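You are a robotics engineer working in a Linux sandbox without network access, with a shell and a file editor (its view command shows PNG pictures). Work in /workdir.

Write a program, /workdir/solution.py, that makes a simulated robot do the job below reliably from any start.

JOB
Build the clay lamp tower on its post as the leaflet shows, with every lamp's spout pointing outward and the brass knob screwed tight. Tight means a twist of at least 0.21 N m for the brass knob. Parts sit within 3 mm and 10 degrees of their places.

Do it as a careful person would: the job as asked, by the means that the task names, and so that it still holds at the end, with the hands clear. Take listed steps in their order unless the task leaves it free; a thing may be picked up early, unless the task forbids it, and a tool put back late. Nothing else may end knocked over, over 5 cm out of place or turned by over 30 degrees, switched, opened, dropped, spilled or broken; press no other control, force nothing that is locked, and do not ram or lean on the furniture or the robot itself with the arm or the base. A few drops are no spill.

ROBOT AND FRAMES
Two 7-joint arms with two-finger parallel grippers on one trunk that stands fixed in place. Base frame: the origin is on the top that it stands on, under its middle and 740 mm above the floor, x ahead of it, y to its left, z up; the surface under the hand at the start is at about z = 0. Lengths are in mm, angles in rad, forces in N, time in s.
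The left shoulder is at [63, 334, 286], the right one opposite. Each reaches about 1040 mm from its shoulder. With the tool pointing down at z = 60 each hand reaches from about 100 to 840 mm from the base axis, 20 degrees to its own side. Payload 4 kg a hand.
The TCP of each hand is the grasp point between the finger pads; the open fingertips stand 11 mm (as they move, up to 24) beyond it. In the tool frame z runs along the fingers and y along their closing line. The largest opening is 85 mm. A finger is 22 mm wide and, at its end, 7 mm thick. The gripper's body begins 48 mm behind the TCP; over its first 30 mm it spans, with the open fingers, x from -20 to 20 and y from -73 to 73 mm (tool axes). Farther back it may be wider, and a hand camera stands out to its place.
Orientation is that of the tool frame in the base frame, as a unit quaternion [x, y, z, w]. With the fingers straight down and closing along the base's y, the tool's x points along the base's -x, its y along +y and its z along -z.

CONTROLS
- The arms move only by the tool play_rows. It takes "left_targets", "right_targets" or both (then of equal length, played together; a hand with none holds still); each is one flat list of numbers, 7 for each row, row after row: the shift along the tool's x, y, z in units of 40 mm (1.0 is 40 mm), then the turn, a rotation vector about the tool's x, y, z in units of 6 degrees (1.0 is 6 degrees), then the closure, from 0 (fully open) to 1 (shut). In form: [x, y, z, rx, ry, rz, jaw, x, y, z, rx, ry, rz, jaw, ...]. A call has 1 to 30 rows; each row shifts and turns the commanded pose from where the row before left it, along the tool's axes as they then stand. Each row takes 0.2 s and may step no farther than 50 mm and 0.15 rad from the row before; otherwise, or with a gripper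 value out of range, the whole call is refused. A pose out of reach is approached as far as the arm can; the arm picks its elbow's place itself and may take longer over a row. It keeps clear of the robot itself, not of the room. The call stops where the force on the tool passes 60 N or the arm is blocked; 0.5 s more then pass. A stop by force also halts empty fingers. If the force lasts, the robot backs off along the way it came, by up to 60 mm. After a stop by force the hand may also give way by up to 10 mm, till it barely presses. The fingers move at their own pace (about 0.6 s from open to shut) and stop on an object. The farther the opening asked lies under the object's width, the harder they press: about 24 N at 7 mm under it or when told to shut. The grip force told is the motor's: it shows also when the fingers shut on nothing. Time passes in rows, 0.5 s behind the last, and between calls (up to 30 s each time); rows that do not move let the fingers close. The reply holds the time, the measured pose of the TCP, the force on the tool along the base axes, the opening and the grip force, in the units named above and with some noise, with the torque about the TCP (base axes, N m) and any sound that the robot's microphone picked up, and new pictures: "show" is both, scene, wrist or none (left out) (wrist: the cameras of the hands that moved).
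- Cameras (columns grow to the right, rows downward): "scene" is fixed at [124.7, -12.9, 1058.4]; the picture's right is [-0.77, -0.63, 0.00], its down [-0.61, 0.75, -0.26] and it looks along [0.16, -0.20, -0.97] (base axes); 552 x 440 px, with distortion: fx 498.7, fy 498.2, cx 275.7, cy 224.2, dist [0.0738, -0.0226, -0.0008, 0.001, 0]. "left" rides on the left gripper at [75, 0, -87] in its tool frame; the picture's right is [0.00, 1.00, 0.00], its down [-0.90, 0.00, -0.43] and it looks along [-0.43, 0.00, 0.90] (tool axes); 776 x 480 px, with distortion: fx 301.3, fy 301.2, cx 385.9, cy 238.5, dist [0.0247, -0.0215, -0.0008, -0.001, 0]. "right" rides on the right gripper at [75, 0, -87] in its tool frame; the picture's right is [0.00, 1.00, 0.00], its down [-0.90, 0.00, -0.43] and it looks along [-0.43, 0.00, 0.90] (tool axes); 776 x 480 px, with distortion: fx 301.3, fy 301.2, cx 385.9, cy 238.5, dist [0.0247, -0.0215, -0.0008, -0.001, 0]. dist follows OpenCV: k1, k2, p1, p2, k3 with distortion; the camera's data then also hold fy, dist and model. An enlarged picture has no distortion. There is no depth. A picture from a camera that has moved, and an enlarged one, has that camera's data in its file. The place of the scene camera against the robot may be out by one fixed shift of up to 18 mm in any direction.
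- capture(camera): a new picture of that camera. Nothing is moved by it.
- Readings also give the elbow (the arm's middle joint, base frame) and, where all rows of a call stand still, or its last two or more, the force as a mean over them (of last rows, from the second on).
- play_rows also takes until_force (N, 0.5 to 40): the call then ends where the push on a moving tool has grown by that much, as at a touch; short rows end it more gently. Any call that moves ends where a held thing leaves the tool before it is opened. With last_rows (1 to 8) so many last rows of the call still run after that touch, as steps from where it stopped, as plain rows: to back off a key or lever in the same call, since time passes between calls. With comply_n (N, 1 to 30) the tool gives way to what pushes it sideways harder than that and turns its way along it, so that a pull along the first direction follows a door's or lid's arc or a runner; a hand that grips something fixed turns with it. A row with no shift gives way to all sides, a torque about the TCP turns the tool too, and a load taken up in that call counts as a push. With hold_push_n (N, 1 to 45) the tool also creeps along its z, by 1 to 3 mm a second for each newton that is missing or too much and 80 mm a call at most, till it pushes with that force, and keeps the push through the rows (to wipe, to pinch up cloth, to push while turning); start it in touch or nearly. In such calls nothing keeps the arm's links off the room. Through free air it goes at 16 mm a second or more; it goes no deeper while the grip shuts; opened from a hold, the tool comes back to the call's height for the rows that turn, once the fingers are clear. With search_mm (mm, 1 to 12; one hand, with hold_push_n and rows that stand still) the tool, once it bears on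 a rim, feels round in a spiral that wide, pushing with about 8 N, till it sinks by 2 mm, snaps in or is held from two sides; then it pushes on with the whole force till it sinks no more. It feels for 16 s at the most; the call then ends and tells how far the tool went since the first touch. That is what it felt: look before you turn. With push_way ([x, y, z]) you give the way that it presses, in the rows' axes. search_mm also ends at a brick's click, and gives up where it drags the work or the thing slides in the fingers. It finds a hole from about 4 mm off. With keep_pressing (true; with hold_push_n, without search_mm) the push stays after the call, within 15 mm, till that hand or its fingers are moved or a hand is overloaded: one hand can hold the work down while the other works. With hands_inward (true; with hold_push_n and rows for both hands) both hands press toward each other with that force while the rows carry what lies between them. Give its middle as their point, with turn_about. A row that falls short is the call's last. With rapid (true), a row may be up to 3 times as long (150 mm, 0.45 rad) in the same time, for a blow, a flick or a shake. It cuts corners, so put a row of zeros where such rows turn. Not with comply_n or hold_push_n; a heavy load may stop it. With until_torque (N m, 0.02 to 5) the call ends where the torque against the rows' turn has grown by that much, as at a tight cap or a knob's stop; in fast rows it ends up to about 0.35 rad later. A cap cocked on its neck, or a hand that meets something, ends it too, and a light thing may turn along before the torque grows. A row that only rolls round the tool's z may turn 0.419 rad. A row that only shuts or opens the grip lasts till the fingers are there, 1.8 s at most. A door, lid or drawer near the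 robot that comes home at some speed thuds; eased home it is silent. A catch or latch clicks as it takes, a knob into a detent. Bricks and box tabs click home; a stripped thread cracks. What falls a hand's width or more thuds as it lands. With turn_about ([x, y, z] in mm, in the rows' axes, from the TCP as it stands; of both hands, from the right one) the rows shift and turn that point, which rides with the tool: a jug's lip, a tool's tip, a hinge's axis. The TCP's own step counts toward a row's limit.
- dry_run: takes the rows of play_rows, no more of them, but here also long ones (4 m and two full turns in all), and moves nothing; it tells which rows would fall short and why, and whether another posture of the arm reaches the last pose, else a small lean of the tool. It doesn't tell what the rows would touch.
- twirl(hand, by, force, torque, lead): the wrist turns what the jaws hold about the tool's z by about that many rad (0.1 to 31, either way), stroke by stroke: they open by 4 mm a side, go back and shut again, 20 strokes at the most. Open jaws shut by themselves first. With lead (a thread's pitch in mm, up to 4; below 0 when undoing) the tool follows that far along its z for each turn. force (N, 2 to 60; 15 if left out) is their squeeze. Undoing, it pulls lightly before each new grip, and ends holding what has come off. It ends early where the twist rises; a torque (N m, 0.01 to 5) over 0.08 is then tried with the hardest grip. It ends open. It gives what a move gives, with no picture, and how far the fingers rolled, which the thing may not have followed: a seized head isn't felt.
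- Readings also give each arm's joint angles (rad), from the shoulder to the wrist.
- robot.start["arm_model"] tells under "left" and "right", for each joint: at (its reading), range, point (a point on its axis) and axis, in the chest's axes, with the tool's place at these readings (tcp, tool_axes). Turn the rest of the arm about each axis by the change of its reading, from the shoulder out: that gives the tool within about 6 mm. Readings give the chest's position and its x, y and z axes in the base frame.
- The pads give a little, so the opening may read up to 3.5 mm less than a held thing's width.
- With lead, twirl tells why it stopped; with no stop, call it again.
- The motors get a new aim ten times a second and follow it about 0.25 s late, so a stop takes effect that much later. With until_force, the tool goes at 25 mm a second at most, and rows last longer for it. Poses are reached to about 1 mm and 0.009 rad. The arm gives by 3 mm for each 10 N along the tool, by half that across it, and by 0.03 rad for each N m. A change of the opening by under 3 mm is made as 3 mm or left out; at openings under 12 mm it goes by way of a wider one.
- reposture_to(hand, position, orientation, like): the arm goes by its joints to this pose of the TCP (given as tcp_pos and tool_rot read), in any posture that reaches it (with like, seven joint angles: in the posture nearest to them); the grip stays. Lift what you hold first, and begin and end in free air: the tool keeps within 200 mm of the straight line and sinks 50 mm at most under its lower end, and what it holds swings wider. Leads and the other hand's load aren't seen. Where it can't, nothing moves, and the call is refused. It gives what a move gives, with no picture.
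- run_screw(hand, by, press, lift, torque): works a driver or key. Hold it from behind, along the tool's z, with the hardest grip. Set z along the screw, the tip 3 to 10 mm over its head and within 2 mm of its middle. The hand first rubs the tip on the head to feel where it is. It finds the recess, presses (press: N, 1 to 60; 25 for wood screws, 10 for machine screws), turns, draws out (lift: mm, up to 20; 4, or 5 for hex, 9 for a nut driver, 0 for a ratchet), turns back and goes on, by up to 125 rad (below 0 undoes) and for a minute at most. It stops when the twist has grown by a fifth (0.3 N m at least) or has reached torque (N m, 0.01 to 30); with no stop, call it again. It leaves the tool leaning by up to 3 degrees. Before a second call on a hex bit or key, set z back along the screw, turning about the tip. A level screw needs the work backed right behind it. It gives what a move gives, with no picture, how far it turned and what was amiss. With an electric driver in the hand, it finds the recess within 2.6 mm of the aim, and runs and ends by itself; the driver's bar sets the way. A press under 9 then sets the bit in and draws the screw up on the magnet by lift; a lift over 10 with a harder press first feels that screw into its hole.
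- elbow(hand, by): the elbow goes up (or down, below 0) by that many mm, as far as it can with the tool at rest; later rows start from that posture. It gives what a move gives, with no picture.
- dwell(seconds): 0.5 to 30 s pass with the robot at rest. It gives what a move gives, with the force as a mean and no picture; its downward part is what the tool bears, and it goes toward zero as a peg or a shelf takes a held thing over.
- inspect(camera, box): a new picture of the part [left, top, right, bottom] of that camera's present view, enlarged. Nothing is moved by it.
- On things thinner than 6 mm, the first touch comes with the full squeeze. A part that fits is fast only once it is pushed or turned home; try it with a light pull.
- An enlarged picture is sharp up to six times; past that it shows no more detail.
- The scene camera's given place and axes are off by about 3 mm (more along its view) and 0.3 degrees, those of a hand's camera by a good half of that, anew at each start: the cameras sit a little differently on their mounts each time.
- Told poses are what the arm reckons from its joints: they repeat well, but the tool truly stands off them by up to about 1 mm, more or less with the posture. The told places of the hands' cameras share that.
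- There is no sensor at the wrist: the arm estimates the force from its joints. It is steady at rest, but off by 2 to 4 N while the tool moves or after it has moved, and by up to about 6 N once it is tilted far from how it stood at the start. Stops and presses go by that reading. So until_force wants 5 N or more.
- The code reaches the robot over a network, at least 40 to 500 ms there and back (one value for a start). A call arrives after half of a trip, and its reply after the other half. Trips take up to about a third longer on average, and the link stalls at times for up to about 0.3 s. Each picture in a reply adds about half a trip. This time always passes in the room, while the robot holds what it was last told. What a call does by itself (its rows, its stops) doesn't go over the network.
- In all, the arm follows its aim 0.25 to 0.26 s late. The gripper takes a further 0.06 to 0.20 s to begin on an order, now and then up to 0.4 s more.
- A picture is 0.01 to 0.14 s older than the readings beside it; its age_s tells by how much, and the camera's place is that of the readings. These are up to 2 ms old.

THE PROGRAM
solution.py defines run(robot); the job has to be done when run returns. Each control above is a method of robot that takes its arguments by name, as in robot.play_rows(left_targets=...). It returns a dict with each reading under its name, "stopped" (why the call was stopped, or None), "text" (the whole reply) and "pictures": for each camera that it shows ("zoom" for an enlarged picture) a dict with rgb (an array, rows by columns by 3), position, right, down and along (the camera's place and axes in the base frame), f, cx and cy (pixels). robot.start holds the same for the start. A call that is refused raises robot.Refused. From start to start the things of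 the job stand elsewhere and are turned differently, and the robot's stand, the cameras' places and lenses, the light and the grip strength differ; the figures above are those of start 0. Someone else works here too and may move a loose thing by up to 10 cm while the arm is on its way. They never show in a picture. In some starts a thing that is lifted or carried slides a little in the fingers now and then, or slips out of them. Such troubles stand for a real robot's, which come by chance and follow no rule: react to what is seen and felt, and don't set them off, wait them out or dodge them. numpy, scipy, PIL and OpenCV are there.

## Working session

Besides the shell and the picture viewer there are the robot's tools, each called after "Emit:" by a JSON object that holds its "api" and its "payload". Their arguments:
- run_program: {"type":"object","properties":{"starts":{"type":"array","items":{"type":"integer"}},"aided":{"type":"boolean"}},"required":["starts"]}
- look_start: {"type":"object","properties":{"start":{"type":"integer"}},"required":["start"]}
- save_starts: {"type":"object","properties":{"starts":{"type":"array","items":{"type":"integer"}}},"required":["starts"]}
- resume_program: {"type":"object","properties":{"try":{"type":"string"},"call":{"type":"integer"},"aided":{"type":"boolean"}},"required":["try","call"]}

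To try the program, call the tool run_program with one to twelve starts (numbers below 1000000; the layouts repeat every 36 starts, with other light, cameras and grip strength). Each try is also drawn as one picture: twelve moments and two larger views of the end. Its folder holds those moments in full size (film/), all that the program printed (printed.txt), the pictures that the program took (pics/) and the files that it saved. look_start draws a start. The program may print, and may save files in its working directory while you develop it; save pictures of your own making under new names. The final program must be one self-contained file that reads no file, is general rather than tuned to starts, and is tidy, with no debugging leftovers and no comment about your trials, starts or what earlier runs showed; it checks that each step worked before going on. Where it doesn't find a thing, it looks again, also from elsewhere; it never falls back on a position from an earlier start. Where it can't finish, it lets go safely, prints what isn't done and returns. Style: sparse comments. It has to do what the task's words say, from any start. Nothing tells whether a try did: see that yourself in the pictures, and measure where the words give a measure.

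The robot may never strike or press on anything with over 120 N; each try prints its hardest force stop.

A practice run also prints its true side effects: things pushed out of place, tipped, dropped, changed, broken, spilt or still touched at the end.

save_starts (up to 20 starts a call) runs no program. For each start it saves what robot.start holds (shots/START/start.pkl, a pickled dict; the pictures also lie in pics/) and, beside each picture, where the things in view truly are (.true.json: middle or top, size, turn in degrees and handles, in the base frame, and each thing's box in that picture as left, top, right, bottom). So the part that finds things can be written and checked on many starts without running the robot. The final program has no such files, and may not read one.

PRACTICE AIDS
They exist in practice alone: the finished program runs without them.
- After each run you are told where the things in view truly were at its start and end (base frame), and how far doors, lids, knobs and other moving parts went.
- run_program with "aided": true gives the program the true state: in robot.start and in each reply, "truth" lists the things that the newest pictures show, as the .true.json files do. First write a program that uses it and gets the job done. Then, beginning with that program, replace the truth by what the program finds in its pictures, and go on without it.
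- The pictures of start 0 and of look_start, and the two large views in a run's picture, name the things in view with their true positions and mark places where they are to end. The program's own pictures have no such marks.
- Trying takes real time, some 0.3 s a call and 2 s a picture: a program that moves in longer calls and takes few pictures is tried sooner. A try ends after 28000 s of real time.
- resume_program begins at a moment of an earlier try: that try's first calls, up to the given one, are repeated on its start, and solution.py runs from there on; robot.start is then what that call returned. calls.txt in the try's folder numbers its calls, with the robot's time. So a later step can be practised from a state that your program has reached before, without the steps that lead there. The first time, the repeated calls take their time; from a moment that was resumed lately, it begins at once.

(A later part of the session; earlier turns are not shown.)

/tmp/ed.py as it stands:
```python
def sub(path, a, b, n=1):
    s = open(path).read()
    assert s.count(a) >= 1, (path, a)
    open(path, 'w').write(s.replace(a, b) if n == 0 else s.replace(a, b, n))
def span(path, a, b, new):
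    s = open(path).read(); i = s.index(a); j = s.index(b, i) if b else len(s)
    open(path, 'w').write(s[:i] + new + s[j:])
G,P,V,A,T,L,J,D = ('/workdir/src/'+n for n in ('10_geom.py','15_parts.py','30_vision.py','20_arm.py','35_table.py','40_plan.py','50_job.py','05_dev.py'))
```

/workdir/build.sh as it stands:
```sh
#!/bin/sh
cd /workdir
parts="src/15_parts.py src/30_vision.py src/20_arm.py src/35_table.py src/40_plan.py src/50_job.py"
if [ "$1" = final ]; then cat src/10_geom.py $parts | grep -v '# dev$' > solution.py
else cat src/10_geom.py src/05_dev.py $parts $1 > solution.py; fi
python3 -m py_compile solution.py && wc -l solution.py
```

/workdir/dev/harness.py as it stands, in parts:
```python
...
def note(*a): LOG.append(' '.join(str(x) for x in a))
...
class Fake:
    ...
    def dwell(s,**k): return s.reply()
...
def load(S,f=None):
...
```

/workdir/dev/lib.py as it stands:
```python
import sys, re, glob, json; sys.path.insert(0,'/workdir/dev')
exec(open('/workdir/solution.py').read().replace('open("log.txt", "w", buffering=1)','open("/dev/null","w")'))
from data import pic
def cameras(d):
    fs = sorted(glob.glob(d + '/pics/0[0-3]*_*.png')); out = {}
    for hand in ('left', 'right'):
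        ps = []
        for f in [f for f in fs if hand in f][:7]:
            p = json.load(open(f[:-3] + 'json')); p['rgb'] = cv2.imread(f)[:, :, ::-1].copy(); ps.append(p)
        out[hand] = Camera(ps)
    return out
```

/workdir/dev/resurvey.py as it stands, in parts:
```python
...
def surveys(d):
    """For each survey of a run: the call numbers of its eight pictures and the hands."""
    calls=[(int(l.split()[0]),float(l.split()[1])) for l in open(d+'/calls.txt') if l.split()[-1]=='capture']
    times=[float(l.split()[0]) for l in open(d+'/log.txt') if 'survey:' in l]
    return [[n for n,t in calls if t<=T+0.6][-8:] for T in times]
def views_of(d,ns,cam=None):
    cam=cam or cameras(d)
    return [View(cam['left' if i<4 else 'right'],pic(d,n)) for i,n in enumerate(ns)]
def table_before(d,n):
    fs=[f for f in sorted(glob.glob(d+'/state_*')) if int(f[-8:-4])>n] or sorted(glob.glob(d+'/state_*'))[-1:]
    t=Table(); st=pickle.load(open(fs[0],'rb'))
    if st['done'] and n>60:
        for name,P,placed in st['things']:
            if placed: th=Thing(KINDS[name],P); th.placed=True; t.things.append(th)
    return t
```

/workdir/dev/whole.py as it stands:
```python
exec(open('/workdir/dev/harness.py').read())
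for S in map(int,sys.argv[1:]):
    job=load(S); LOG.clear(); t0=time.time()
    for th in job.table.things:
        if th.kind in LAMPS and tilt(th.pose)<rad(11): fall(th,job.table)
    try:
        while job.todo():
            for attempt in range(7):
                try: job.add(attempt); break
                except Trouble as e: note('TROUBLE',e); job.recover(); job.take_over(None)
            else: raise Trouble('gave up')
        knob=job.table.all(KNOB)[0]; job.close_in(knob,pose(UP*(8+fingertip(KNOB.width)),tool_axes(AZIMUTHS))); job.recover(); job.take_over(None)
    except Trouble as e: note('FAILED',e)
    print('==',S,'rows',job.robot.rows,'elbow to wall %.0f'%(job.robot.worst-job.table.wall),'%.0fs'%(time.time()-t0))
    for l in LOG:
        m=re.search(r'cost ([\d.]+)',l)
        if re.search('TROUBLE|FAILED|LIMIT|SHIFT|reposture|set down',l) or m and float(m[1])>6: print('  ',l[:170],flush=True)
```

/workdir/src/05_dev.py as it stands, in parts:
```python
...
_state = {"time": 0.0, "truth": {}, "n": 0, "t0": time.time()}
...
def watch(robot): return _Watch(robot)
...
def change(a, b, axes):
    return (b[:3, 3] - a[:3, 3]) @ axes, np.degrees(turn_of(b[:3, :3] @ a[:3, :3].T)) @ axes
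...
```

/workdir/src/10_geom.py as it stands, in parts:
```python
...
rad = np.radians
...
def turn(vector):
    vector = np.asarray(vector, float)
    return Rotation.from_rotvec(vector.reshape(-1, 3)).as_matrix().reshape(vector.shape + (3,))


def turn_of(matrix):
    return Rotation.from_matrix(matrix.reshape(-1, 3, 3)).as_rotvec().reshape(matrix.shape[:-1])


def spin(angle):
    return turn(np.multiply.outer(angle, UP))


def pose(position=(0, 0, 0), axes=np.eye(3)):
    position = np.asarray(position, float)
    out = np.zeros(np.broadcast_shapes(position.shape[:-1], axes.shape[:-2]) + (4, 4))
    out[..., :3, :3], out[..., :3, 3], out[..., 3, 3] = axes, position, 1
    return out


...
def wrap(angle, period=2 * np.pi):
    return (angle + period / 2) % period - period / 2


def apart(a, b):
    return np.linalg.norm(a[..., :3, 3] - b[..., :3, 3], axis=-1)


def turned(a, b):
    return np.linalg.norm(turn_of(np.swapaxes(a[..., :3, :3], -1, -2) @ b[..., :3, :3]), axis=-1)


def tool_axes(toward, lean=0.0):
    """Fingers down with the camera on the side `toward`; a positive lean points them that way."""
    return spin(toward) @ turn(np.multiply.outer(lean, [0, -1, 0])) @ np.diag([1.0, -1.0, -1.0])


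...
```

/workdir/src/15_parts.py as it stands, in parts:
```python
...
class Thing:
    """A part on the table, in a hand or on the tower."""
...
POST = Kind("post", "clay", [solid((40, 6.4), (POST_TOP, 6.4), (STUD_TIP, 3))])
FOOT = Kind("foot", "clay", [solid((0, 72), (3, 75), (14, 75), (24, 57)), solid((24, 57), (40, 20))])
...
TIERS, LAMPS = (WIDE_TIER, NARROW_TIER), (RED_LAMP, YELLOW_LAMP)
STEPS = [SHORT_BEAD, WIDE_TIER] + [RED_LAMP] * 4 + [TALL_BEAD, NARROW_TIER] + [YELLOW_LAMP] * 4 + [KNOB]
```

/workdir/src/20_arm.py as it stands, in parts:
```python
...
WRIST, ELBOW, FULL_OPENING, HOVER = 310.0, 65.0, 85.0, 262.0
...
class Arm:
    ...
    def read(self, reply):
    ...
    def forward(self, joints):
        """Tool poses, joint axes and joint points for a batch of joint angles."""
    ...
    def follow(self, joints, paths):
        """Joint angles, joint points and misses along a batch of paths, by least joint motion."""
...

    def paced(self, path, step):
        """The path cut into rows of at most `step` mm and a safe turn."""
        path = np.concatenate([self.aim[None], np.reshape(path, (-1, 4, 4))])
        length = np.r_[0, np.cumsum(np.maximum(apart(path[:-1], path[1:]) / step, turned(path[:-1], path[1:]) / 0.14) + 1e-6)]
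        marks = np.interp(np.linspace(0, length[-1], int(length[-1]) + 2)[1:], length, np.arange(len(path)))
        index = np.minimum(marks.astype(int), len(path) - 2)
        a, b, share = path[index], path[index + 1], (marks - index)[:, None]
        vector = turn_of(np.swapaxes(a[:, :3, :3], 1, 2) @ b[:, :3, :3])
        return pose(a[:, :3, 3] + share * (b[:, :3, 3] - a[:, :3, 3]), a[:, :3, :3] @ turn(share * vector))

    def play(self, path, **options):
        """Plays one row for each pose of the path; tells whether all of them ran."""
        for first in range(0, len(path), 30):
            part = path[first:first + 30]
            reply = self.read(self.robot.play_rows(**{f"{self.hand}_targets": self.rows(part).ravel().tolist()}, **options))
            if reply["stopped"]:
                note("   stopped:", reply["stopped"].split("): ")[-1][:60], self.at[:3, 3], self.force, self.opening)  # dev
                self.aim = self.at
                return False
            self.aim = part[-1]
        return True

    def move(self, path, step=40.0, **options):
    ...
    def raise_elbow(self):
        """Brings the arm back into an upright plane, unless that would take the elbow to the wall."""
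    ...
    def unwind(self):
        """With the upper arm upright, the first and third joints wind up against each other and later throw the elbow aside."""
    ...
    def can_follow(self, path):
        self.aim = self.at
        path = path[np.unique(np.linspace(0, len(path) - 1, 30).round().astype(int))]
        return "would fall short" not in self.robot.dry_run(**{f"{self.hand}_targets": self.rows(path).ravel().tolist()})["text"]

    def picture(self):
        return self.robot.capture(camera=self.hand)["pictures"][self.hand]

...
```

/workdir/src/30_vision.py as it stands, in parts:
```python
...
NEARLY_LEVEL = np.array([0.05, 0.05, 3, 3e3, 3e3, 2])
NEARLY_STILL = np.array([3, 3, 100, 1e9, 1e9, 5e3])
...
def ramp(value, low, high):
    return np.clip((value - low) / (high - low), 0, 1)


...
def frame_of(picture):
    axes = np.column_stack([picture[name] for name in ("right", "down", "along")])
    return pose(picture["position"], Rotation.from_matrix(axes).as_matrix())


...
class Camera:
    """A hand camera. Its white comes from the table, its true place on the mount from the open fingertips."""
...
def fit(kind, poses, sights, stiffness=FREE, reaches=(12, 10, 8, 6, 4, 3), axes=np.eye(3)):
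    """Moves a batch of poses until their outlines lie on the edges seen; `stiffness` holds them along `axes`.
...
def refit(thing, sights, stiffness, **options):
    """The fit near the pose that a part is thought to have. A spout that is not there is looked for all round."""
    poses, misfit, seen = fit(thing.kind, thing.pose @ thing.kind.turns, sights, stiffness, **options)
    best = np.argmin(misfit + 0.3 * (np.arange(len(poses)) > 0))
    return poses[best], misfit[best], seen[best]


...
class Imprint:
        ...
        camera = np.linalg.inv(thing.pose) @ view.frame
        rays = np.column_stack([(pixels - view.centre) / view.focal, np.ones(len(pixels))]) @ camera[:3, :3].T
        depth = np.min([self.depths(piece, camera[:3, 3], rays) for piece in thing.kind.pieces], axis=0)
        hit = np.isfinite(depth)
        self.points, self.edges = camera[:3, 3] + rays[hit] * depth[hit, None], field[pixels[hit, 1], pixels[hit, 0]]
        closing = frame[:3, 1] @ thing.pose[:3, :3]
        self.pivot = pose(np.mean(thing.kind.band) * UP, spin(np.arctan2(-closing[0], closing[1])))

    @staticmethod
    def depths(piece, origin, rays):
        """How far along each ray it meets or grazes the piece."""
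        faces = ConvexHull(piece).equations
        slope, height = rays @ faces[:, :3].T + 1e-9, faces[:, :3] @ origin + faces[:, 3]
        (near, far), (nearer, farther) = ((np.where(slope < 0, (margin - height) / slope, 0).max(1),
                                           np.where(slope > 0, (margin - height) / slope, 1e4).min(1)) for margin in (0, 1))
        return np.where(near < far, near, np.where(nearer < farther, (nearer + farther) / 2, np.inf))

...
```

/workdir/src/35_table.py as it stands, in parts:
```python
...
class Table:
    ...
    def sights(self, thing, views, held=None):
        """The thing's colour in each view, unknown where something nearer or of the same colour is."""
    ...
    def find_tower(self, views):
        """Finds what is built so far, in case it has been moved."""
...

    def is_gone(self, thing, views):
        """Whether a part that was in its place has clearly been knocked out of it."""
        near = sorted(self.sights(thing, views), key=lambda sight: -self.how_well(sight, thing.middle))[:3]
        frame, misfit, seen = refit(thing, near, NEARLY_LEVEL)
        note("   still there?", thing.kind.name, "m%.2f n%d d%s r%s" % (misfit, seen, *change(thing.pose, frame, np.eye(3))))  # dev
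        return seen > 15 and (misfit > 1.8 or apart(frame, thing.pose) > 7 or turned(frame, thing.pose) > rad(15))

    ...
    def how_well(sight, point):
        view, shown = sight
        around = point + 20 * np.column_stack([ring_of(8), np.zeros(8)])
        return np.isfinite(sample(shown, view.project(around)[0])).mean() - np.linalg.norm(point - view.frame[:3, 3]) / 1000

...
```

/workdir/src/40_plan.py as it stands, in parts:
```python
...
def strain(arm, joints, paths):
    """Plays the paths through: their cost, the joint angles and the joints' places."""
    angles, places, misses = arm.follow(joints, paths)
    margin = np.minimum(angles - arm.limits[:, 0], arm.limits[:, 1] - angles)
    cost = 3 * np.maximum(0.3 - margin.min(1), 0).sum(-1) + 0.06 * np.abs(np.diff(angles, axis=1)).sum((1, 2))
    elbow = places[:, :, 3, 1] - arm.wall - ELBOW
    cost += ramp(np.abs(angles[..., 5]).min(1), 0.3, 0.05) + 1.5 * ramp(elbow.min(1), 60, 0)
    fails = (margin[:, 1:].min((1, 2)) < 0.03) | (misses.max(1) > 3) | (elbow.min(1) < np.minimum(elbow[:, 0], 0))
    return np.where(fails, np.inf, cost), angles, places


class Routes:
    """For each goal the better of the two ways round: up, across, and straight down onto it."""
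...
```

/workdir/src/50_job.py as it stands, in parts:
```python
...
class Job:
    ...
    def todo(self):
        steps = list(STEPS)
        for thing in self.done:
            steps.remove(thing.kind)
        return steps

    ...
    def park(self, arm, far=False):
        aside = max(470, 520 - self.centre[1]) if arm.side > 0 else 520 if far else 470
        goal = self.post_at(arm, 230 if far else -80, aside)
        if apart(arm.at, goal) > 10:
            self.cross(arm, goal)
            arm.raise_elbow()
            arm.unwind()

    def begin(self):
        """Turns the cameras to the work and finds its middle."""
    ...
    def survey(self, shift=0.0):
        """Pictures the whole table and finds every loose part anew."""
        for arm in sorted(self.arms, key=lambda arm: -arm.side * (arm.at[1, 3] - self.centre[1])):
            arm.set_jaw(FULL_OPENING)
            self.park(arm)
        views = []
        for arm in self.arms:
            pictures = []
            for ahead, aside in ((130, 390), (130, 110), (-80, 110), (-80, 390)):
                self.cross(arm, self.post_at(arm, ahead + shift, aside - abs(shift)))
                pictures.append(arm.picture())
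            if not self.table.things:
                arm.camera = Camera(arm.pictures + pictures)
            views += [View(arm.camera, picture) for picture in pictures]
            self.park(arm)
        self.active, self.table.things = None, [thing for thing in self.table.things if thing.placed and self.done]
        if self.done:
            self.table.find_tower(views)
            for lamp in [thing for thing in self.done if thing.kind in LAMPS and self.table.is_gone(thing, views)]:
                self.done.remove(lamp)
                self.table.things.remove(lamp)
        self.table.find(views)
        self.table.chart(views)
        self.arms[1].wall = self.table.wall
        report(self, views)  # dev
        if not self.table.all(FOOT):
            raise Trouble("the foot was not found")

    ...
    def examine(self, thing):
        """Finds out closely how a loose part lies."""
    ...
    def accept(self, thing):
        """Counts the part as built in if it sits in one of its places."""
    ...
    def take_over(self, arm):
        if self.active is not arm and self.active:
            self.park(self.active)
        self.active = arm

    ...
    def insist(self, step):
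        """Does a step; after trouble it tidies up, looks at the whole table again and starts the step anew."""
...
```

```bash
cd /workdir && export OMP_NUM_THREADS=1 && grep -h -A1 "unwind" runs/021_*/log.txt | grep -e "->" | sed 's/.*-> \[//' | awk '{print $3}' | sort -n | uniq -c; cat > /tmp/probe.py <<'EOF'


def run(robot):
    job = Job(robot); arm = job.arms[1]; rng = np.random.default_rng(int(robot.start["right_tcp_pos"][0] * 10))
    job.begin(); job.park(job.arms[0], True); arm.wall = -800
    data = []
    while len(data) < 240:
        if abs(arm.joints[2]) > 1.1 or abs(arm.joints[4]) > 2: job.park(arm); arm.raise_elbow(); arm.unwind()
        r, b = rng.uniform(230, 480), rng.uniform(-0.6, 1.2)
        goal = pose([*(arm.base + r * np.array([np.cos(b), np.sin(b)])), rng.uniform(310, 360)], tool_axes(rng.uniform(-3.1, 3.1), rng.choice([0, 0, 0.3, -0.3, 0.6])))
        routes = Routes(arm, arm.joints, arm.at, goal[None]); path = routes.paths[0, :18]
        if not np.isfinite(routes.cost[0]) or not arm.can_follow(path): continue
        cap = [9, 0.2, 0.14, 0.1][len(data) % 4]
        fine = np.concatenate([arm.at[None], arm.paced(path, 10)]); ang = arm.follow(arm.joints, fine[None])[0][0]
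        length = np.r_[0, np.cumsum(np.max([apart(fine[:-1], fine[1:]) / 40, turned(fine[:-1], fine[1:]) / 0.14, np.abs(np.diff(ang, axis=0)).max(1) / cap], 0) + 1e-6)]
        marks = np.interp(np.linspace(0, length[-1], int(length[-1]) + 2)[1:], length, np.arange(len(fine)))
        i = np.minimum(marks.astype(int), len(fine) - 2); a, b, s = fine[i], fine[i + 1], (marks - i)[:, None]
        rows = pose(a[:, :3, 3] + s * (b[:, :3, 3] - a[:, :3, 3]), a[:, :3, :3] @ turn(s * turn_of(np.swapaxes(a[:, :3, :3], 1, 2) @ b[:, :3, :3])))
        q, at = arm.joints, arm.at; arm.aim = arm.at
        ok = arm.play(np.concatenate([rows, rows[-1:]]))
        data.append(dict(cap=cap, q=q, at=at, rows=rows, end=arm.joints, ok=ok))
    pickle.dump(data, open("moves.pkl", "wb"))
EOF
./build.sh /tmp/probe.py
```

```text
      2 -0.1
      5 -0.
     33 0.
     33 0.1
     11 0.2
      4 0.3
      1 0.5
      1 0.6
      2 0.9
1758 solution.py
```

Emit:
{"api": "run_program", "payload": {"starts": [34,70], "aided": true}}

```text
start 34: the program ran to its end; ended at 1477 s after 682 calls; force stops 0; side effects: none; picture: runs/026_start34/film.png
truly, at the start (base frame, mm): lamp tower foot middle [385.0, -247.0, 97.0], turned -171.0 degrees; short bead middle [438.0, -95.0, 26.0], turned -90.0 degrees; wide tier middle [383.0, 45.0, 28.0], turned -45.0 degrees; red oil lamp middle [184.0, -111.0, 14.0], turned -17.0 degrees; red oil lamp middle [234.0, -9.0, 25.0], turned -110.0 degrees; red oil lamp middle [198.0, 106.0, 25.0], turned -109.0 degrees; red oil lamp middle [329.0, -94.0, 25.0], turned -100.0 degrees; tall bead middle [438.0, -385.0, 35.0], turned -90.0 degrees; narrow tier middle [408.0, -510.0, 28.0], turned -163.0 degrees; yellow oil lamp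 middle [239.0, -391.0, 25.0], turned -75.0 degrees; yellow oil lamp middle [271.0, -494.0, 25.0], turned 173.0 degrees; yellow oil lamp middle [199.0, -560.0, 25.0], turned -163.0 degrees; yellow oil lamp middle [329.0, -384.0, 25.0], turned -100.0 degrees; brass knob middle [292.0, -665.0, 15.0], turned 141.0 degrees; leaflet middle [619.0, -183.0, 133.0], turned -92.0 degrees; narrow tier board middle [338.0, -490.0, 6.0], turned -90.0 degrees
truly, at the end (base frame, mm): lamp tower foot middle [385.0, -247.0, 97.0], turned -171.0 degrees; short bead middle [438.0, -95.0, 26.0], turned -90.0 degrees; wide tier middle [383.0, 45.0, 28.0], turned -45.0 degrees; red oil lamp middle [184.0, -111.0, 14.0], turned -17.0 degrees; red oil lamp middle [234.0, -9.0, 25.0], turned -110.0 degrees; red oil lamp middle [198.0, 106.0, 25.0], turned -109.0 degrees; red oil lamp middle [329.0, -94.0, 25.0], turned -100.0 degrees; tall bead middle [438.0, -385.0, 35.0], turned -90.0 degrees; narrow tier middle [408.0, -510.0, 28.0], turned -163.0 degrees; yellow oil lamp middle [239.0, -391.0, 25.0], turned -75.0 degrees; yellow oil lamp middle [271.0, -494.0, 25.0], turned 173.0 degrees; yellow oil lamp middle [199.0, -560.0, 25.0], turned -163.0 degrees; yellow oil lamp middle [329.0, -384.0, 25.0], turned -100.0 degrees; brass knob middle [292.0, -665.0, 15.0], turned 141.0 degrees; steel finger bowl middle [638.0, 420.0, 20.0], turned 90.0 degrees; wide tier board middle [338.0, 10.0, 6.0], turned -90.0 degrees

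start 70: the program ran to its end; ended at 1331 s after 600 calls; force stops 0; side effects: none; picture: runs/026_start70/film.png
truly, at the start (base frame, mm): lamp tower foot middle [385.0, -247.0, 97.0], turned -171.0 degrees; short bead middle [438.0, -95.0, 26.0], turned -90.0 degrees; wide tier middle [383.0, 45.0, 28.0], turned -45.0 degrees; red oil lamp middle [184.0, -111.0, 14.0], turned -17.0 degrees; red oil lamp middle [234.0, -9.0, 25.0], turned -110.0 degrees; red oil lamp middle [198.0, 106.0, 25.0], turned -109.0 degrees; red oil lamp middle [329.0, -94.0, 25.0], turned -100.0 degrees; tall bead middle [438.0, -385.0, 35.0], turned -90.0 degrees; narrow tier middle [408.0, -510.0, 28.0], turned -163.0 degrees; yellow oil lamp middle [239.0, -391.0, 25.0], turned -75.0 degrees; yellow oil lamp middle [270.0, -494.0, 25.0], turned 173.0 degrees; yellow oil lamp middle [199.0, -560.0, 25.0], turned -163.0 degrees; yellow oil lamp middle [329.0, -384.0, 25.0], turned -100.0 degrees; brass knob middle [292.0, -665.0, 15.0], turned 141.0 degrees; leaflet middle [619.0, -183.0, 133.0], turned -92.0 degrees; narrow tier board middle [338.0, -490.0, 6.0], turned -90.0 degrees
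truly, at the end (base frame, mm): lamp tower foot middle [385.0, -247.0, 97.0], turned -171.0 degrees; short bead middle [438.0, -95.0, 26.0], turned -90.0 degrees; wide tier middle [383.0, 45.0, 28.0], turned -45.0 degrees; red oil lamp middle [184.0, -111.0, 14.0], turned -17.0 degrees; red oil lamp middle [234.0, -9.0, 25.0], turned -110.0 degrees; red oil lamp middle [198.0, 106.0, 25.0], turned -109.0 degrees; red oil lamp middle [329.0, -94.0, 25.0], turned -100.0 degrees; tall bead middle [438.0, -385.0, 35.0], turned -90.0 degrees; narrow tier middle [408.0, -510.0, 28.0], turned -163.0 degrees; yellow oil lamp middle [239.0, -391.0, 25.0], turned -75.0 degrees; yellow oil lamp middle [270.0, -494.0, 25.0], turned 173.0 degrees; yellow oil lamp middle [199.0, -560.0, 25.0], turned -163.0 degrees; yellow oil lamp middle [329.0, -384.0, 25.0], turned -100.0 degrees; brass knob middle [292.0, -665.0, 15.0], turned 141.0 degrees; steel finger bowl middle [638.0, 420.0, 20.0], turned 90.0 degrees; wide tier board middle [338.0, 10.0, 6.0], turned -90.0 degrees
```

```bash
cd /workdir && export OMP_NUM_THREADS=1 && grep -h -A1 "unwind" runs/021_*/log.txt | grep -B1 -E "> \[ ?-?[0-9.]+ +-?[0-9.]+ +0\.[5-9]" | cut -c1-120; cat > dev/moves.py <<'EOF'
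exec(open('/workdir/dev/harness.py').read())
np.set_printoptions(precision=2)
data=[]
for S in (34,70):
    arm=Fake(34).arms['right']
    for d in pickle.load(open(f'/workdir/runs/026_start{S}/moves.pkl','rb')): d['S']=S; data.append(d)
elbow=lambda q: arm.forward(np.atleast_2d(q))[2][:,3]
EOF
cat > /tmp/t4.py <<'EOF'
exec(open('/workdir/dev/moves.py').read())
for d in data:
    ang,pl,_=arm.follow(d['q'],d['rows'][None]); d['ang']=ang[0]; d['e']=elbow(d['end'])[0]-pl[0,-1,3]; d['rate']=np.abs(np.diff(np.r_[[d['q']],ang[0]],axis=0)).max(0)
    d['sing']=(np.abs(wrap(ang[0][:,2],np.pi))*(np.abs(ang[0][:,1])<0.3)).max()
for cap in (9,0.2,0.14,0.1):
    D=[d for d in data if d['cap']==cap]; e=np.array([np.linalg.norm(d['e']) for d in D]); s=np.array([d['sing'] for d in D])
    print(cap,len(D),'rows',np.mean([len(d['rows']) for d in D]).round(1),'err pct',np.percentile(e,[50,80,95,100]),'nonsing',np.percentile(e[s<0.7],[50,80,95,100]),(s<0.7).sum(), sum(not d['ok'] for d in D))
for d in sorted(data,key=lambda d:-np.linalg.norm(d['e']))[:30]:
    print(d['cap'],len(d['rows']),d['e'].round(),'q0',d['q'][:3],'pred',d['ang'][-1],'real',d['end'],'rate',d['rate'].max().round(2),d['rate'].argmax()+1,'sing %.1f'%d['sing'])
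EOF
python3 /tmp/t4.py
```

```text
   24    unwind left [-0.1 -0.   0.6  1.8  0.   1.3  0.7]
   26       -> [-0.1 -0.   0.6  1.8  0.   1.3  0.7] [303.3 519.5 326. ]
   42    unwind left [ 0.2 -0.   0.9  1.8  0.   1.3  0.6]
   45       -> [ 0.2 -0.   0.9  1.8  0.   1.3  0.6] [306.  519.5 326.6]
--
  379    unwind left [ 0.6 -0.   1.2  1.8  0.   1.3  0.7]
  383       -> [ 0.2 -0.   0.9  1.8  0.   1.3  0.7] [308.1 519.8 324.6]
--
 1049    unwind left [ 0.7 -0.1  1.3  1.8  0.1  1.3  0.6]
 1054       -> [-0.1 -0.   0.5  1.8  0.   1.3  0.7] [305.6 519.9 326.7]
9 120 rows 17.4 err pct [  2.5    5.69  35.35 324.34] nonsing [ 2.4   5.58 25.04 60.42] 92 0
0.2 120 rows 14.5 err pct [ 2.22  4.72 13.22 51.96] nonsing [ 2.18  4.5   8.91 12.98] 86 0
0.14 120 rows 17.4 err pct [ 2.14  4.59 11.71 48.34] nonsing [ 1.82  3.93 10.33 48.34] 84 0
0.1 120 rows 24.0 err pct [  2.2    4.2    9.64 295.15] nonsing [  1.96   3.53   9.59 295.15] 93 0
9 10 [ 239. -208.  -69.] q0 [ 0.45  0.2  -0.89] pred [-0.14 -0.22 -0.5   1.98 -0.41  1.31  1.45] real [-0.89  0.64 -2.17  1.98  0.42  1.27  0.32] rate 0.29 7 sing 1.0
0.1 27 [ 153. -137.  212.] q0 [-0.58 -0.36 -0.76] pred [-1.19 -1.22 -1.13  1.17 -0.74  1.94 -1.16] real [ 1.6   0.57  0.27  1.2   0.36  1.72 -2.15] rate 0.1 7 sing 0.0
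9 7 [  29. -125.  -31.] q0 [ 0.08  0.36 -0.73] pred [-0.8   0.1  -0.83  1.63  0.07  1.45  2.44] real [-1.2   0.41 -1.62  1.63  0.41  1.54  2.03] rate 0.26 7 sing 0.8
9 20 [-50.  34.   2.] q0 [-1.21  0.38 -0.32] pred [ 0.69  0.3  -0.34  1.68  0.49  1.65 -2.49] real [ 1.2   0.28  0.32  1.7   0.38  1.57 -2.31] rate 0.23 7 sing 0.3
0.2 13 [ -8.  37. -35.] q0 [-0.65 -0.09 -0.34] pred [-0.48 -0.89 -0.94  2.04 -0.47  1.14 -0.39] real [-0.56 -1.   -0.86  2.05 -0.58  1.22 -0.24] rate 0.21 7 sing 1.1
0.2 33 [ 26. -35. -28.] q0 [-0.78  0.02 -0.38] pred [-0.72  0.54 -1.25  1.55  0.11  1.88  2.39] real [-0.75  0.66 -1.44  1.54  0.18  1.9   2.22] rate 0.12 7 sing 0.9
9 25 [-15.  46. -10.] q0 [-0.24  0.07 -0.3 ] pred [ 0.63  0.44  0.27  1.31 -0.    1.68 -2.75] real [ 0.86  0.49  0.68  1.32 -0.14  1.7  -2.59] rate 0.22 7 sing 0.3
0.14 18 [  1. -48.  -7.] q0 [ 1.87 -0.37  2.83] pred [ 2.84 -0.39  2.91  1.34 -0.21  1.45 -1.45] real [ 2.59 -0.44  2.5   1.35 -0.04  1.43 -1.6 ] rate 0.13 7 sing 0.0
0.2 23 [-31.  33. -16.] q0 [ 1.72 -0.39  2.59] pred [ 2.98  0.32  2.12  1.98 -0.28  1.04  0.  ] real [ 2.82  0.42  2.08  1.98 -0.42  1.09  0.16] rate 0.09 1 sing 1.1
9 5 [-22. -41.  -2.] q0 [-0.55 -0.13 -0.62] pred [-0.59 -0.23 -0.03  2.21 -0.66  0.99  1.45] real [-0.14 -0.26  0.31  2.21 -0.54  0.91  1.29] rate 0.25 7 sing 0.5
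0.14 21 [-10.  38. -20.] q0 [ 1.71 -0.4   2.56] pred [ 2.9   0.65  2.48  2.   -0.5   1.4   0.41] real [ 2.77  0.72  2.5   2.   -0.57  1.48  0.52] rate 0.1 1 sing 1.0
0.2 15 [ 17. -24.  30.] q0 [-0.98 -0.39 -0.31] pred [-0.88 -0.83 -1.43  1.68 -0.48  1.1  -0.64] real [-0.88 -0.73 -1.56  1.68 -0.32  1.04 -0.78] rate 0.18 3 sing 1.2
0.1 14 [-34.  14.  13.] q0 [-0.92 -0.14 -0.38] pred [ 0.31  0.49 -0.93  1.42  0.53  2.   -2.91] real [ 0.45  0.42 -0.67  1.43  0.46  1.94 -2.79] rate 0.1 5 sing 0.9
0.1 24 [-25. -28.  -3.] q0 [ 1.76 -0.39  2.65] pred [ 2.17 -0.28  3.    1.48 -0.26  1.41 -1.45] real [ 1.88 -0.3   2.6   1.49 -0.15  1.38 -1.57] rate 0.1 7 sing 0.2
9 18 [-21.  30.  -6.] q0 [ 2.03 -0.36  3.06] pred [ 3.    0.11  2.35  1.84 -0.08  1.38  0.94] real [ 2.66  0.19  2.1   1.84 -0.17  1.41  1.06] rate 0.06 1 sing 0.8
9 27 [ 25. -23. -10.] q0 [1.31 0.04 0.12] pred [ 1.4  -0.39  0.68  1.99  0.54  1.5   1.46] real [ 1.55 -0.45  0.74  2.    0.59  1.55  1.35] rate 0.17 7 sing 0.6
0.14 16 [  9. -21.  18.] q0 [-1.71 -1.18 -1.1 ] pred [-1.13 -0.67 -1.44  1.46 -0.67  1.73  0.33] real [-1.13 -0.6  -1.54  1.46 -0.61  1.68  0.26] rate 0.1 7 sing 0.0
9 8 [-10.  27.  -0.] q0 [-0.42  0.02  0.24] pred [ 0.24  0.13 -0.17  1.67  0.02  1.35 -2.99] real [ 0.79  0.12  0.46  1.68 -0.06  1.35 -2.89] rate 0.28 7 sing 0.2
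0.14 17 [ 18. -20.  -2.] q0 [ 1.79 -0.38  2.7 ] pred [ 3.   -0.09  2.39  1.78  0.06  1.3  -1.23] real [ 2.71 -0.14  2.02  1.78  0.13  1.3  -1.33] rate 0.14 7 sing 0.8
0.2 18 [-14. -22.  -5.] q0 [ 0.27 -0.03 -0.79] pred [-1.09  0.3  -0.42  1.66 -0.52  1.1   1.53] real [-1.25  0.34 -0.66  1.65 -0.42  1.06  1.45] rate 0.2 7 sing 0.7
9 12 [ -7. -20.  -3.] q0 [ 0.13 -0.07 -0.13] pred [-0.48  0.69 -0.16  0.97 -0.31  1.93  2.36] real [-0.56  0.71 -0.33  0.97 -0.23  1.9   2.3 ] rate 0.2 7 sing 0.1
0.2 21 [-14.  10.   4.] q0 [-1.01 -0.12 -0.48] pred [ 0.53  0.53 -0.57  1.14  0.33  1.84 -2.95] real [ 0.6   0.5  -0.42  1.15  0.27  1.83 -2.89] rate 0.2 7 sing 0.8
0.1 44 [ 12.  -5. -11.] q0 [ 0.92  0.49 -0.  ] pred [-0.45  0.7  -1.58  1.52  0.46  1.8   2.2 ] real [-0.45  0.74 -1.62  1.51  0.49  1.83  2.16] rate 0.1 7 sing 0.0
9 33 [  4. -14.  -2.] q0 [ 0.4   0.16 -0.69] pred [-0.96  0.12 -1.14  1.74 -0.    1.63  2.76] real [-1.04  0.15 -1.25  1.74  0.02  1.63  2.71] rate 0.18 7 sing 1.1
0.14 33 [ 9. 10. -6.] q0 [ 0.91  0.02 -0.21] pred [ 0.08  0.52  0.84  1.21 -0.26  1.85 -2.75] real [ 0.13  0.54  0.94  1.21 -0.3   1.86 -2.71] rate 0.14 7 sing 0.5
9 14 [ -1. -14.  -0.] q0 [1.13 0.58 0.4 ] pred [-0.04  0.07  0.19  1.63 -0.01  1.45  0.8 ] real [-0.48  0.09 -0.29  1.61  0.03  1.45  0.75] rate 0.23 7 sing 0.2
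9 17 [-4. 13. -2.] q0 [ 1.79 -0.37  2.71] pred [ 2.78  0.08  2.47  1.93 -0.29  1.06 -2.29] real [ 2.55  0.12  2.27  1.93 -0.34  1.09 -2.24] rate 0.21 7 sing 0.7
0.14 18 [  7. -10.   6.] q0 [-1.22  0.38 -0.32] pred [-0.24 -0.64 -0.63  2.22 -0.1   0.92 -0.47] real [-0.21 -0.62 -0.63  2.22 -0.06  0.92 -0.53] rate 0.14 2 sing 0.8
9 18 [  5.  -4. -12.] q0 [-0.28  0.13 -1.09] pred [-0.98  1.1  -1.86  1.54  0.52  1.65  1.21] real [-0.97  1.14 -1.9   1.54  0.55  1.67  1.17] rate 0.15 7 sing 1.2
0.2 15 [ 6. 11. -2.] q0 [ 1.72 -0.4   2.58] pred [ 2.21  0.25  2.53  1.89 -0.14  1.46 -1.69] real [ 2.1   0.27  2.46  1.89 -0.17  1.46 -1.66] rate 0.18 7 sing 0.6
```

```bash
cd /workdir && export OMP_NUM_THREADS=1 && cat > /tmp/e.py <<'EOF'
exec(open('/tmp/ed.py').read())
span(A,"    def paced(self, path, step):","    def play(self",'''    def paced(self, path, step):
        """The path cut into rows of at most `step` mm. No joint may turn fast, or the arm swings its elbow to relieve it."""
        path = np.concatenate([self.aim[None], np.reshape(path, (-1, 4, 4))])
        path = spaced(path, np.maximum(apart(path[:-1], path[1:]) / step, turned(path[:-1], path[1:]) / 0.14))
        rates = np.abs(np.diff(self.follow(self.joints, path[None])[0][0], axis=0)).max(1)
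        return spaced(path, np.maximum(rates / 0.13, 0.999))[1:]

''')
open(G,'a').write('''

def spaced(path, lengths):
    """The path cut anew into even steps, each at most 1 long by the given lengths of its own steps."""
    length = np.r_[0, np.cumsum(lengths + 1e-6)]
    marks = np.interp(np.linspace(0, length[-1], int(length[-1]) + 2), length, np.arange(len(path)))
    index = np.minimum(marks.astype(int), len(path) - 2)
    a, b, share = path[index], path[index + 1], (marks - index)[:, None]
    vector = turn_of(np.swapaxes(a[:, :3, :3], 1, 2) @ b[:, :3, :3])
    return pose(a[:, :3, 3] + share * (b[:, :3, 3] - a[:, :3, 3]), a[:, :3, :3] @ turn(share * vector))
''')
sub(A,'''            part = path[first:first + 30]
''','''            part = path[first:first + 30]
            guess = self.follow(self.joints, part[None])  # dev
''')
sub(A,'''            self.aim = part[-1]
        return True''','''            self.aim = part[-1]
            elbow_check(self, guess, reply, options)  # dev
        return True''')
open(D,'a').write('''def elbow_check(arm, guess, reply, options):
    real = arm.forward(arm.joints[None])[2][0, 3]; off = real - guess[1][0, -1, 3]; margin = min(real[1], guess[1][0, :, 3, 1].min()) - arm.wall
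    if np.linalg.norm(off) > 25 or margin < 60: note("   elbow", arm.hand, "off", off, "wall %.0f" % margin, guess[0][0, -1], arm.joints, "#%d" % _state["n"])
''')
EOF
python3 /tmp/e.py; tail -c 600 src/10_geom.py; ./build.sh; cat dev/resurvey.py; grep -h "still there" runs/0{18,19,21}_*/log.txt | awk '{print}' | sed 's/.*lamp m//' | sort -n | tail -8;  grep -h "still there" runs/0{18,19,21}_*/log.txt | wc -l
```

```text
e * vector))



def spaced(path, lengths):
    """The path cut anew into even steps, each at most 1 long by the given lengths of its own steps."""
    length = np.r_[0, np.cumsum(lengths + 1e-6)]
    marks = np.interp(np.linspace(0, length[-1], int(length[-1]) + 2), length, np.arange(len(path)))
    index = np.minimum(marks.astype(int), len(path) - 2)
    a, b, share = path[index], path[index + 1], (marks - index)[:, None]
    vector = turn_of(np.swapaxes(a[:, :3, :3], 1, 2) @ b[:, :3, :3])
    return pose(a[:, :3, 3] + share * (b[:, :3, 3] - a[:, :3, 3]), a[:, :3, :3] @ turn(share * vector))
1748 solution.py
exec(open('/workdir/dev/harness.py').read())
def surveys(d):
    """For each survey of a run: the call numbers of its eight pictures and the hands."""
    calls=[(int(l.split()[0]),float(l.split()[1])) for l in open(d+'/calls.txt') if l.split()[-1]=='capture']
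    times=[float(l.split()[0]) for l in open(d+'/log.txt') if 'survey:' in l]
    return [[n for n,t in calls if t<=T+0.6][-8:] for T in times]
def views_of(d,ns,cam=None):
    cam=cam or cameras(d)
    return [View(cam['left' if i<4 else 'right'],pic(d,n)) for i,n in enumerate(ns)]
def table_before(d,n):
    fs=[f for f in sorted(glob.glob(d+'/state_*')) if int(f[-8:-4])>n] or sorted(glob.glob(d+'/state_*'))[-1:]
    t=Table(); st=pickle.load(open(fs[0],'rb'))
    if st['done'] and n>60:
        for name,P,placed in st['things']:
            if placed: th=Thing(KINDS[name],P); th.placed=True; t.things.append(th)
    return t
1.08 n62 d[ 2.2  0.  -0.5] r[ 0.2 -0.4  3.1]
1.08 n88 d[-2.4  1.  -0.8] r[-0.2  0.2 -0.9]
1.11 n37 d[-1.3  1.6 -0.5] r[ -0.   -0.3 -18.6]
1.13 n36 d[-0.6  1.4 -0.3] r[ 0.1 -0.  -0.5]
1.14 n64 d[ 2.3  1.7 -1. ] r[ 0.6 -0.4  3.2]
1.16 n102 d[ 0.4 -0.4 -0.8] r[ 0.8 -0.5 -7.5]
1.17 n55 d[ 1.4  1.1 -0.5] r[ 0.4 -0.8  3.4]
1.19 n76 d[-0.2  1.  -2.2] r[ 0.5 -0.8  3.4]
330
```

```bash
cd /workdir && export OMP_NUM_THREADS=1 && python3 - <<'EOF'
p='/workdir/src/10_geom.py'; s=open(p).read().replace('\n\n\n\ndef spaced','\n\n\ndef spaced'); open(p,'w').write(s)
EOF
cat > /tmp/t5.py <<'EOF'
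exec(open('/workdir/dev/resurvey.py').read())
out=[]
for d in sys.argv[1:]:
    try: cam=cameras(d); sv=surveys(d)
    except Exception as e: print(d,e); continue
    for ns in sv[1:][-1:] if '51' not in d else sv[1:5]:
        t=table_before(d,ns[-1])
        if not any(x.kind in LAMPS for x in t.things): continue
        views=views_of(d,ns,cam); t.find_tower(views)
        for th in [x for x in t.things if x.kind in LAMPS]:
            P0=th.pose; row=[d[-10:],th.kind.name[:3]]
            for count in (3,5):
              near=sorted(t.sights(th,views),key=lambda s:-t.how_well(s,th.middle))[:count]
              for off in (0,30):
                th.pose=P0@pose(axes=spin(rad(off)))
                poses,m,n=fit(th.kind,th.pose@th.kind.turns,near,np.maximum(NEARLY_LEVEL,[0,0,0,0,0,5e3]))
                row+=[m[0],m[0]-m[1:].min(),n[0],np.degrees(turned(poses[0],th.pose))]
              th.pose=P0
            out.append(row)
pickle.dump(out,open('/tmp/gone_%d.pkl'%os.getpid(),'wb'))
EOF
rm -f /tmp/gone_*; python3 /tmp/t5.py runs/021_start{51,28,34,64,56,58} & python3 /tmp/t5.py runs/021_start{37,66,41,44,60,67} runs/019_start{0,1,2} ; wait; python3 - <<'EOF'
import pickle,glob,numpy as np
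np.set_printoptions(precision=2,suppress=True,linewidth=200)
R=[r for f in glob.glob('/tmp/gone_*') for r in pickle.load(open(f,'rb'))]; A=np.array([r[2:] for r in R]); print(len(A))
for k,name in enumerate(['3 views right','3 views 30 off','5 views right','5 views 30 off']):
    print(name,*[np.percentile(A[:,4*k+j],[0,10,50,90,100]) for j in range(4)])
EOF
```

```text
144
3 views right [0.37 0.48 0.69 0.91 1.54] [-0.69 -0.44 -0.32 -0.15  0.33] [ 18.   65.9  98.  109.  119. ] [0.07 0.27 0.67 1.16 2.07]
3 views 30 off [0.71 0.88 1.14 1.48 2.17] [-0.    0.13  0.26  0.47  1.09] [ 19.   64.5  97.  109.7 120. ] [0.08 0.38 0.83 1.38 2.  ]
5 views right [0.35 0.58 0.75 0.96 1.21] [-0.67 -0.44 -0.32 -0.15  0.09] [ 39.   91.9 143.5 169.  187. ] [0.17 0.32 0.76 1.44 2.13]
5 views 30 off [0.69 0.94 1.22 1.55 2.14] [0.05 0.13 0.27 0.55 0.91] [ 42.   94.3 141.  169.7 192. ] [0.24 0.45 0.96 1.75 2.54]
```

```bash
cd /workdir && export OMP_NUM_THREADS=1 && cat > /tmp/e.py <<'EOF'
exec(open('/tmp/ed.py').read())
span(T,"    def is_gone(self","    @staticmethod",'''    def seems_gone(self, thing, views):
        """Whether a part that was in its place looks as if it had been knocked out of it."""
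        near = sorted(self.sights(thing, views), key=lambda sight: -self.how_well(sight, thing.middle))[:5]
        frame, misfit, seen = refit(thing, near, NEARLY_LEVEL + NEARLY_STILL * np.eye(6)[5])
        note("   still there?", thing.kind.name, "m%.2f n%d d%s r%s" % (misfit, seen, *change(thing.pose, frame, np.eye(3))))  # dev
        return seen > 15 and (misfit > 1.8 or apart(frame, thing.pose) > 7 or turned(frame, thing.pose) > rad(15))

''')
sub(J,'''            for lamp in [thing for thing in self.done if thing.kind in LAMPS and self.table.is_gone(thing, views)]:
                self.done.remove(lamp)
                self.table.things.remove(lamp)
''','''            for lamp in [thing for thing in self.done if thing.kind in LAMPS and self.table.seems_gone(thing, views)]:
                self.done.remove(lamp)
                lamp.placed = False
''')
sub(L,'''    elbow = places[:, :, 3, 1] - arm.wall - ELBOW
''','''    wound = ramp(np.abs(wrap(angles[..., 2], np.pi)), 0.7, 1.3) * ramp(np.abs(angles[..., 1]), 0.5, 0.3)
    elbow = places[:, :, 3, 1] - arm.wall - ELBOW - 40 * wound
''')
open('/workdir/dev/restore.py','w').write('''

def restore(robot, d, state, layout):
    """Dev: a Job at a resumed moment of an earlier try."""
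    import glob, json
    reply = robot.dwell(seconds=0.5)
    class R:
        start = pickle.load(open(f"/workdir/shots/{layout}/start.pkl", "rb"))
    job = Job(R); job.robot = robot
    fs = sorted(glob.glob(d + "/pics/0[0-3]*_*.png"))
    for arm in job.arms:
        ps = []
        for f in [f for f in fs if arm.hand in os.path.basename(f)][:7]:
            p = json.load(open(f[:-3] + "json")); p["rgb"] = cv2.imread(f)[:, :, ::-1].copy(); ps.append(p)
        arm.robot, arm.camera = robot, Camera(ps); arm.read(reply); arm.aim = arm.at
        arm.mount = np.linalg.inv(arm.at) @ frame_of(arm.picture())
    st = pickle.load(open(f"{d}/{state}", "rb")); t = job.table; kinds = {k.name: k for k in (FOOT, POST, *STEPS)}
    t.ground, t.level = (cv2.imdecode(st[k], -1).astype("f4") / 10 for k in ("ground", "level")); t.wall = st["wall"]
    for n, P, placed in st["things"]:
        th = Thing(kinds[n], P); th.placed = placed; t.things.append(th)
    job.centre = st["centre"]; job.arms[1].wall = t.wall; job.done = [t.things[i] for i in st["done"]]; job.stack = st["stack"]; job.post_heading = st["post_heading"]
    return job
''')
EOF
python3 /tmp/e.py; cat dev/restore.py > /tmp/probe.py; cat >> /tmp/probe.py <<'EOF'


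def run(robot):
    robot = watch(robot)
    job = restore(robot, "/workdir/runs/021_start51", "state_0667.pkl", 15); job.active = job.arms[1]
    job.take_over(None)
    for lamp in [x for x in job.done if x.kind in LAMPS]:
        job.done.remove(lamp); lamp.placed = False; P = lamp.pose
        try:
            job.examine(lamp); ok = job.accept(lamp)
        except Trouble as e: ok = False; note("TROUBLE", e)
        note("accepted", ok)
        if not ok: lamp.pose, lamp.placed = P, True; job.done.append(lamp)
    job.insist(job.add); job.insist(job.tighten); job.insist(job.look_round); print(job.todo())
EOF
./build.sh /tmp/probe.py; (python3 dev/whole.py 28 24 22 8 4 6 7 9 10 > /tmp/o1 2>&1) & python3 dev/whole.py 5 15 31 30 11 12 13 25 33 35 > /tmp/o2 2>&1; wait; cat /tmp/o1 /tmp/o2 | grep -v "set down"
```

```text
1784 solution.py
== 28 rows 3598 elbow to wall 72 34s
   plan red lamp left cost 3.2 SHIFT w48 tilt 0 lean 48 az 45 z 33 | world slant 48 toward -120
   plan red lamp left cost 2.3 SHIFT w48 tilt 0 lean -18 az -135 z 27 | world slant 18 toward 35
   plan red lamp left cost 2.5 SHIFT w48 tilt 0 lean 48 az 15 z 26 | world slant 48 toward 175
   plan red lamp left cost 1.0 SHIFT w48 tilt 0 lean 0 az -165 z 27 | world slant 0 toward -45
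   plan brass knob right cost 7.5 SHIFT w30 tilt 113 lean 71 az 0 z 16 | world slant 42 toward -12
   plan brass knob right cost 1.7 SHIFT w30 tilt 90 lean 63 az 0 z 21 | world slant 27 toward -15
== 24 rows 3208 elbow to wall 75 26s
   plan red lamp left cost 3.1 SHIFT w48 tilt 0 lean 48 az 30 z 33 | world slant 48 toward -135
      reposture left [ 2.7 -0.3  3.1  2.  -0.3  1.6  2.8] [236.5 290.  262. ] [220. 680. 325.] [inf]
   plan red lamp left cost 1.6 SHIFT w48 tilt 0 lean -18 az -165 z 27 | world slant 18 toward 4
   plan brass knob right cost 10.3 SHIFT w30 tilt 89 lean 90 az -15 z 11 | world slant 15 toward -66
   plan brass knob right cost 1.8 SHIFT w30 tilt 90 lean 63 az 0 z 21 | world slant 27 toward -30
== 22 rows 2891 elbow to wall 128 21s
   plan short bead left cost 1.1 SHIFT w40 tilt 32 lean 35 az 15 z 30 | world slant 9 toward -77
   plan red lamp left cost 4.5 SHIFT w56 tilt 53 lean 71 az 75 z 27 | world slant 18 toward 179
   plan brass knob right cost 2.0 SHIFT w30 tilt 84 lean 63 az 0 z 21 | world slant 21 toward 114
== 8 rows 3514 elbow to wall 136 31s
   plan short bead left cost 1.5 SHIFT w40 tilt 90 lean 63 az 0 z 21 | world slant 27 toward -86
   TROUBLE there is no way to take the red lamp
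   plan red lamp left cost 8.3 SHIFT w56 tilt 55 lean 105 az 75 z 19 | world slant 50 toward 177
   plan red lamp left cost 2.9 SHIFT w56 tilt 50 lean 48 az 60 z 32 | world slant 11 toward -130
   plan brass knob right cost 10.7 SHIFT w30 tilt 91 lean 105 az 15 z 3 | world slant 21 toward 127
   plan brass knob right cost 1.9 SHIFT w30 tilt 90 lean 63 az 0 z 21 | world slant 27 toward 120
== 4 rows 2728 elbow to wall 179 20s
   plan brass knob right cost 5.8 SHIFT w30 tilt 125 lean 105 az 0 z 4 | world slant 20 toward -176
   plan brass knob right cost 1.8 SHIFT w30 tilt 90 lean 63 az 0 z 21 | world slant 27 toward -30
== 6 rows 2825 elbow to wall 218 21s
   plan yellow lamp right cost 3.7 SHIFT w48 tilt 48 lean 71 az -15 z 29 | world slant 24 toward 175
   plan brass knob right cost 3.0 SHIFT w30 tilt 91 lean 63 az 0 z 21 | world slant 28 toward -132
== 7 rows 2504 elbow to wall 169 20s
   plan brass knob right cost 2.0 SHIFT w30 tilt 89 lean 63 az 0 z 21 | world slant 26 toward -49
== 9 rows 2614 elbow to wall 113 24s
   plan tall bead right cost 2.0 SHIFT w40 tilt 87 lean 71 az 0 z 27 | world slant 16 toward 179
      reposture right [ 0.6  0.6  0.5  1.3  3.  -1.8 -2.8] [ 404.7 -230.7  262. ] [ 320. -668.  325.] [inf]
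== 10 rows 2334 elbow to wall 167 18s
== 5 rows 3135 elbow to wall 85 27s
   plan red lamp left cost 2.7 SHIFT w48 tilt 0 lean 48 az -15 z 30 | world slant 48 toward 180
   plan red lamp right cost 6.7 direct tilt 0 lean -18 az 45 z 30 | world slant 18 toward -145
   plan brass knob right cost 13.3 SHIFT w42 tilt 92 lean 151 az 91 z 21 | world slant 30 toward 89
   plan brass knob right cost 2.0 SHIFT w30 tilt 90 lean 63 az 0 z 21 | world slant 27 toward 135
== 15 rows 3249 elbow to wall 122 31s
      reposture right [ 1.2  0.2  0.3  1.8  2.8 -1.  -2. ] [257.8  66.6 262. ] [ 395.1 -388.6  325. ] [inf]
   plan red lamp right cost 1.6 SHIFT w48 tilt 0 lean 35 az -30 z 32 | world slant 35 toward 130
   plan red lamp left cost 2.6 SHIFT w48 tilt 0 lean 35 az 15 z 27 | world slant 35 toward -136
   plan brass knob left cost 11.1 SHIFT w30 tilt 89 lean 125 az 0 z 5 | world slant 36 toward -98
   plan brass knob left cost 2.1 SHIFT w30 tilt 90 lean 63 az 0 z 21 | world slant 27 toward -120
== 31 rows 2819 elbow to wall 137 20s
   plan red lamp left cost 6.5 direct tilt 0 lean 18 az 135 z 34 | world slant 18 toward -55
   plan brass knob right cost 5.5 SHIFT w30 tilt 90 lean 90 az 0 z 11 | world slant 0 toward 177
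   plan brass knob right cost 1.9 SHIFT w30 tilt 90 lean 63 az 0 z 21 | world slant 27 toward 135
== 30 rows 2562 elbow to wall 234 18s
   plan brass knob right cost 1.9 SHIFT w30 tilt 93 lean 63 az 0 z 21 | world slant 30 toward -23
== 11 rows 2554 elbow to wall 185 19s
   plan yellow lamp right cost 8.8 direct tilt 0 lean 35 az 135 z 33 | world slant 35 toward 149
   plan brass knob right cost 3.0 SHIFT w30 tilt 92 lean 63 az 0 z 21 | world slant 29 toward -85
== 12 rows 2701 elbow to wall 166 21s
   plan brass knob right cost 9.1 SHIFT w30 tilt 116 lean 105 az 15 z -0 | world slant 18 toward 110
   plan brass knob right cost 4.1 SHIFT w30 tilt 90 lean 80 az 0 z 14 | world slant 10 toward 90
== 13 rows 2673 elbow to wall 196 21s
   plan red lamp right cost 2.9 SHIFT w56 tilt 49 lean 48 az -105 z 27 | world slant 8 toward 89
   plan brass knob right cost 1.6 SHIFT w30 tilt 87 lean 63 az 0 z 21 | world slant 24 toward -74
== 25 rows 2405 elbow to wall 254 18s
== 33 rows 2578 elbow to wall 244 21s
   plan red lamp right cost 2.1 SHIFT w48 tilt 54 lean 63 az -45 z 28 | world slant 13 toward 96
== 35 rows 2773 elbow to wall 214 19s
   plan short bead left cost 1.2 SHIFT w40 tilt 52 lean -35 az 180 z 25 | world slant 17 toward -3
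   plan yellow lamp left cost 3.7 SHIFT w48 tilt 58 lean 63 az -15 z 33 | world slant 23 toward -163
```

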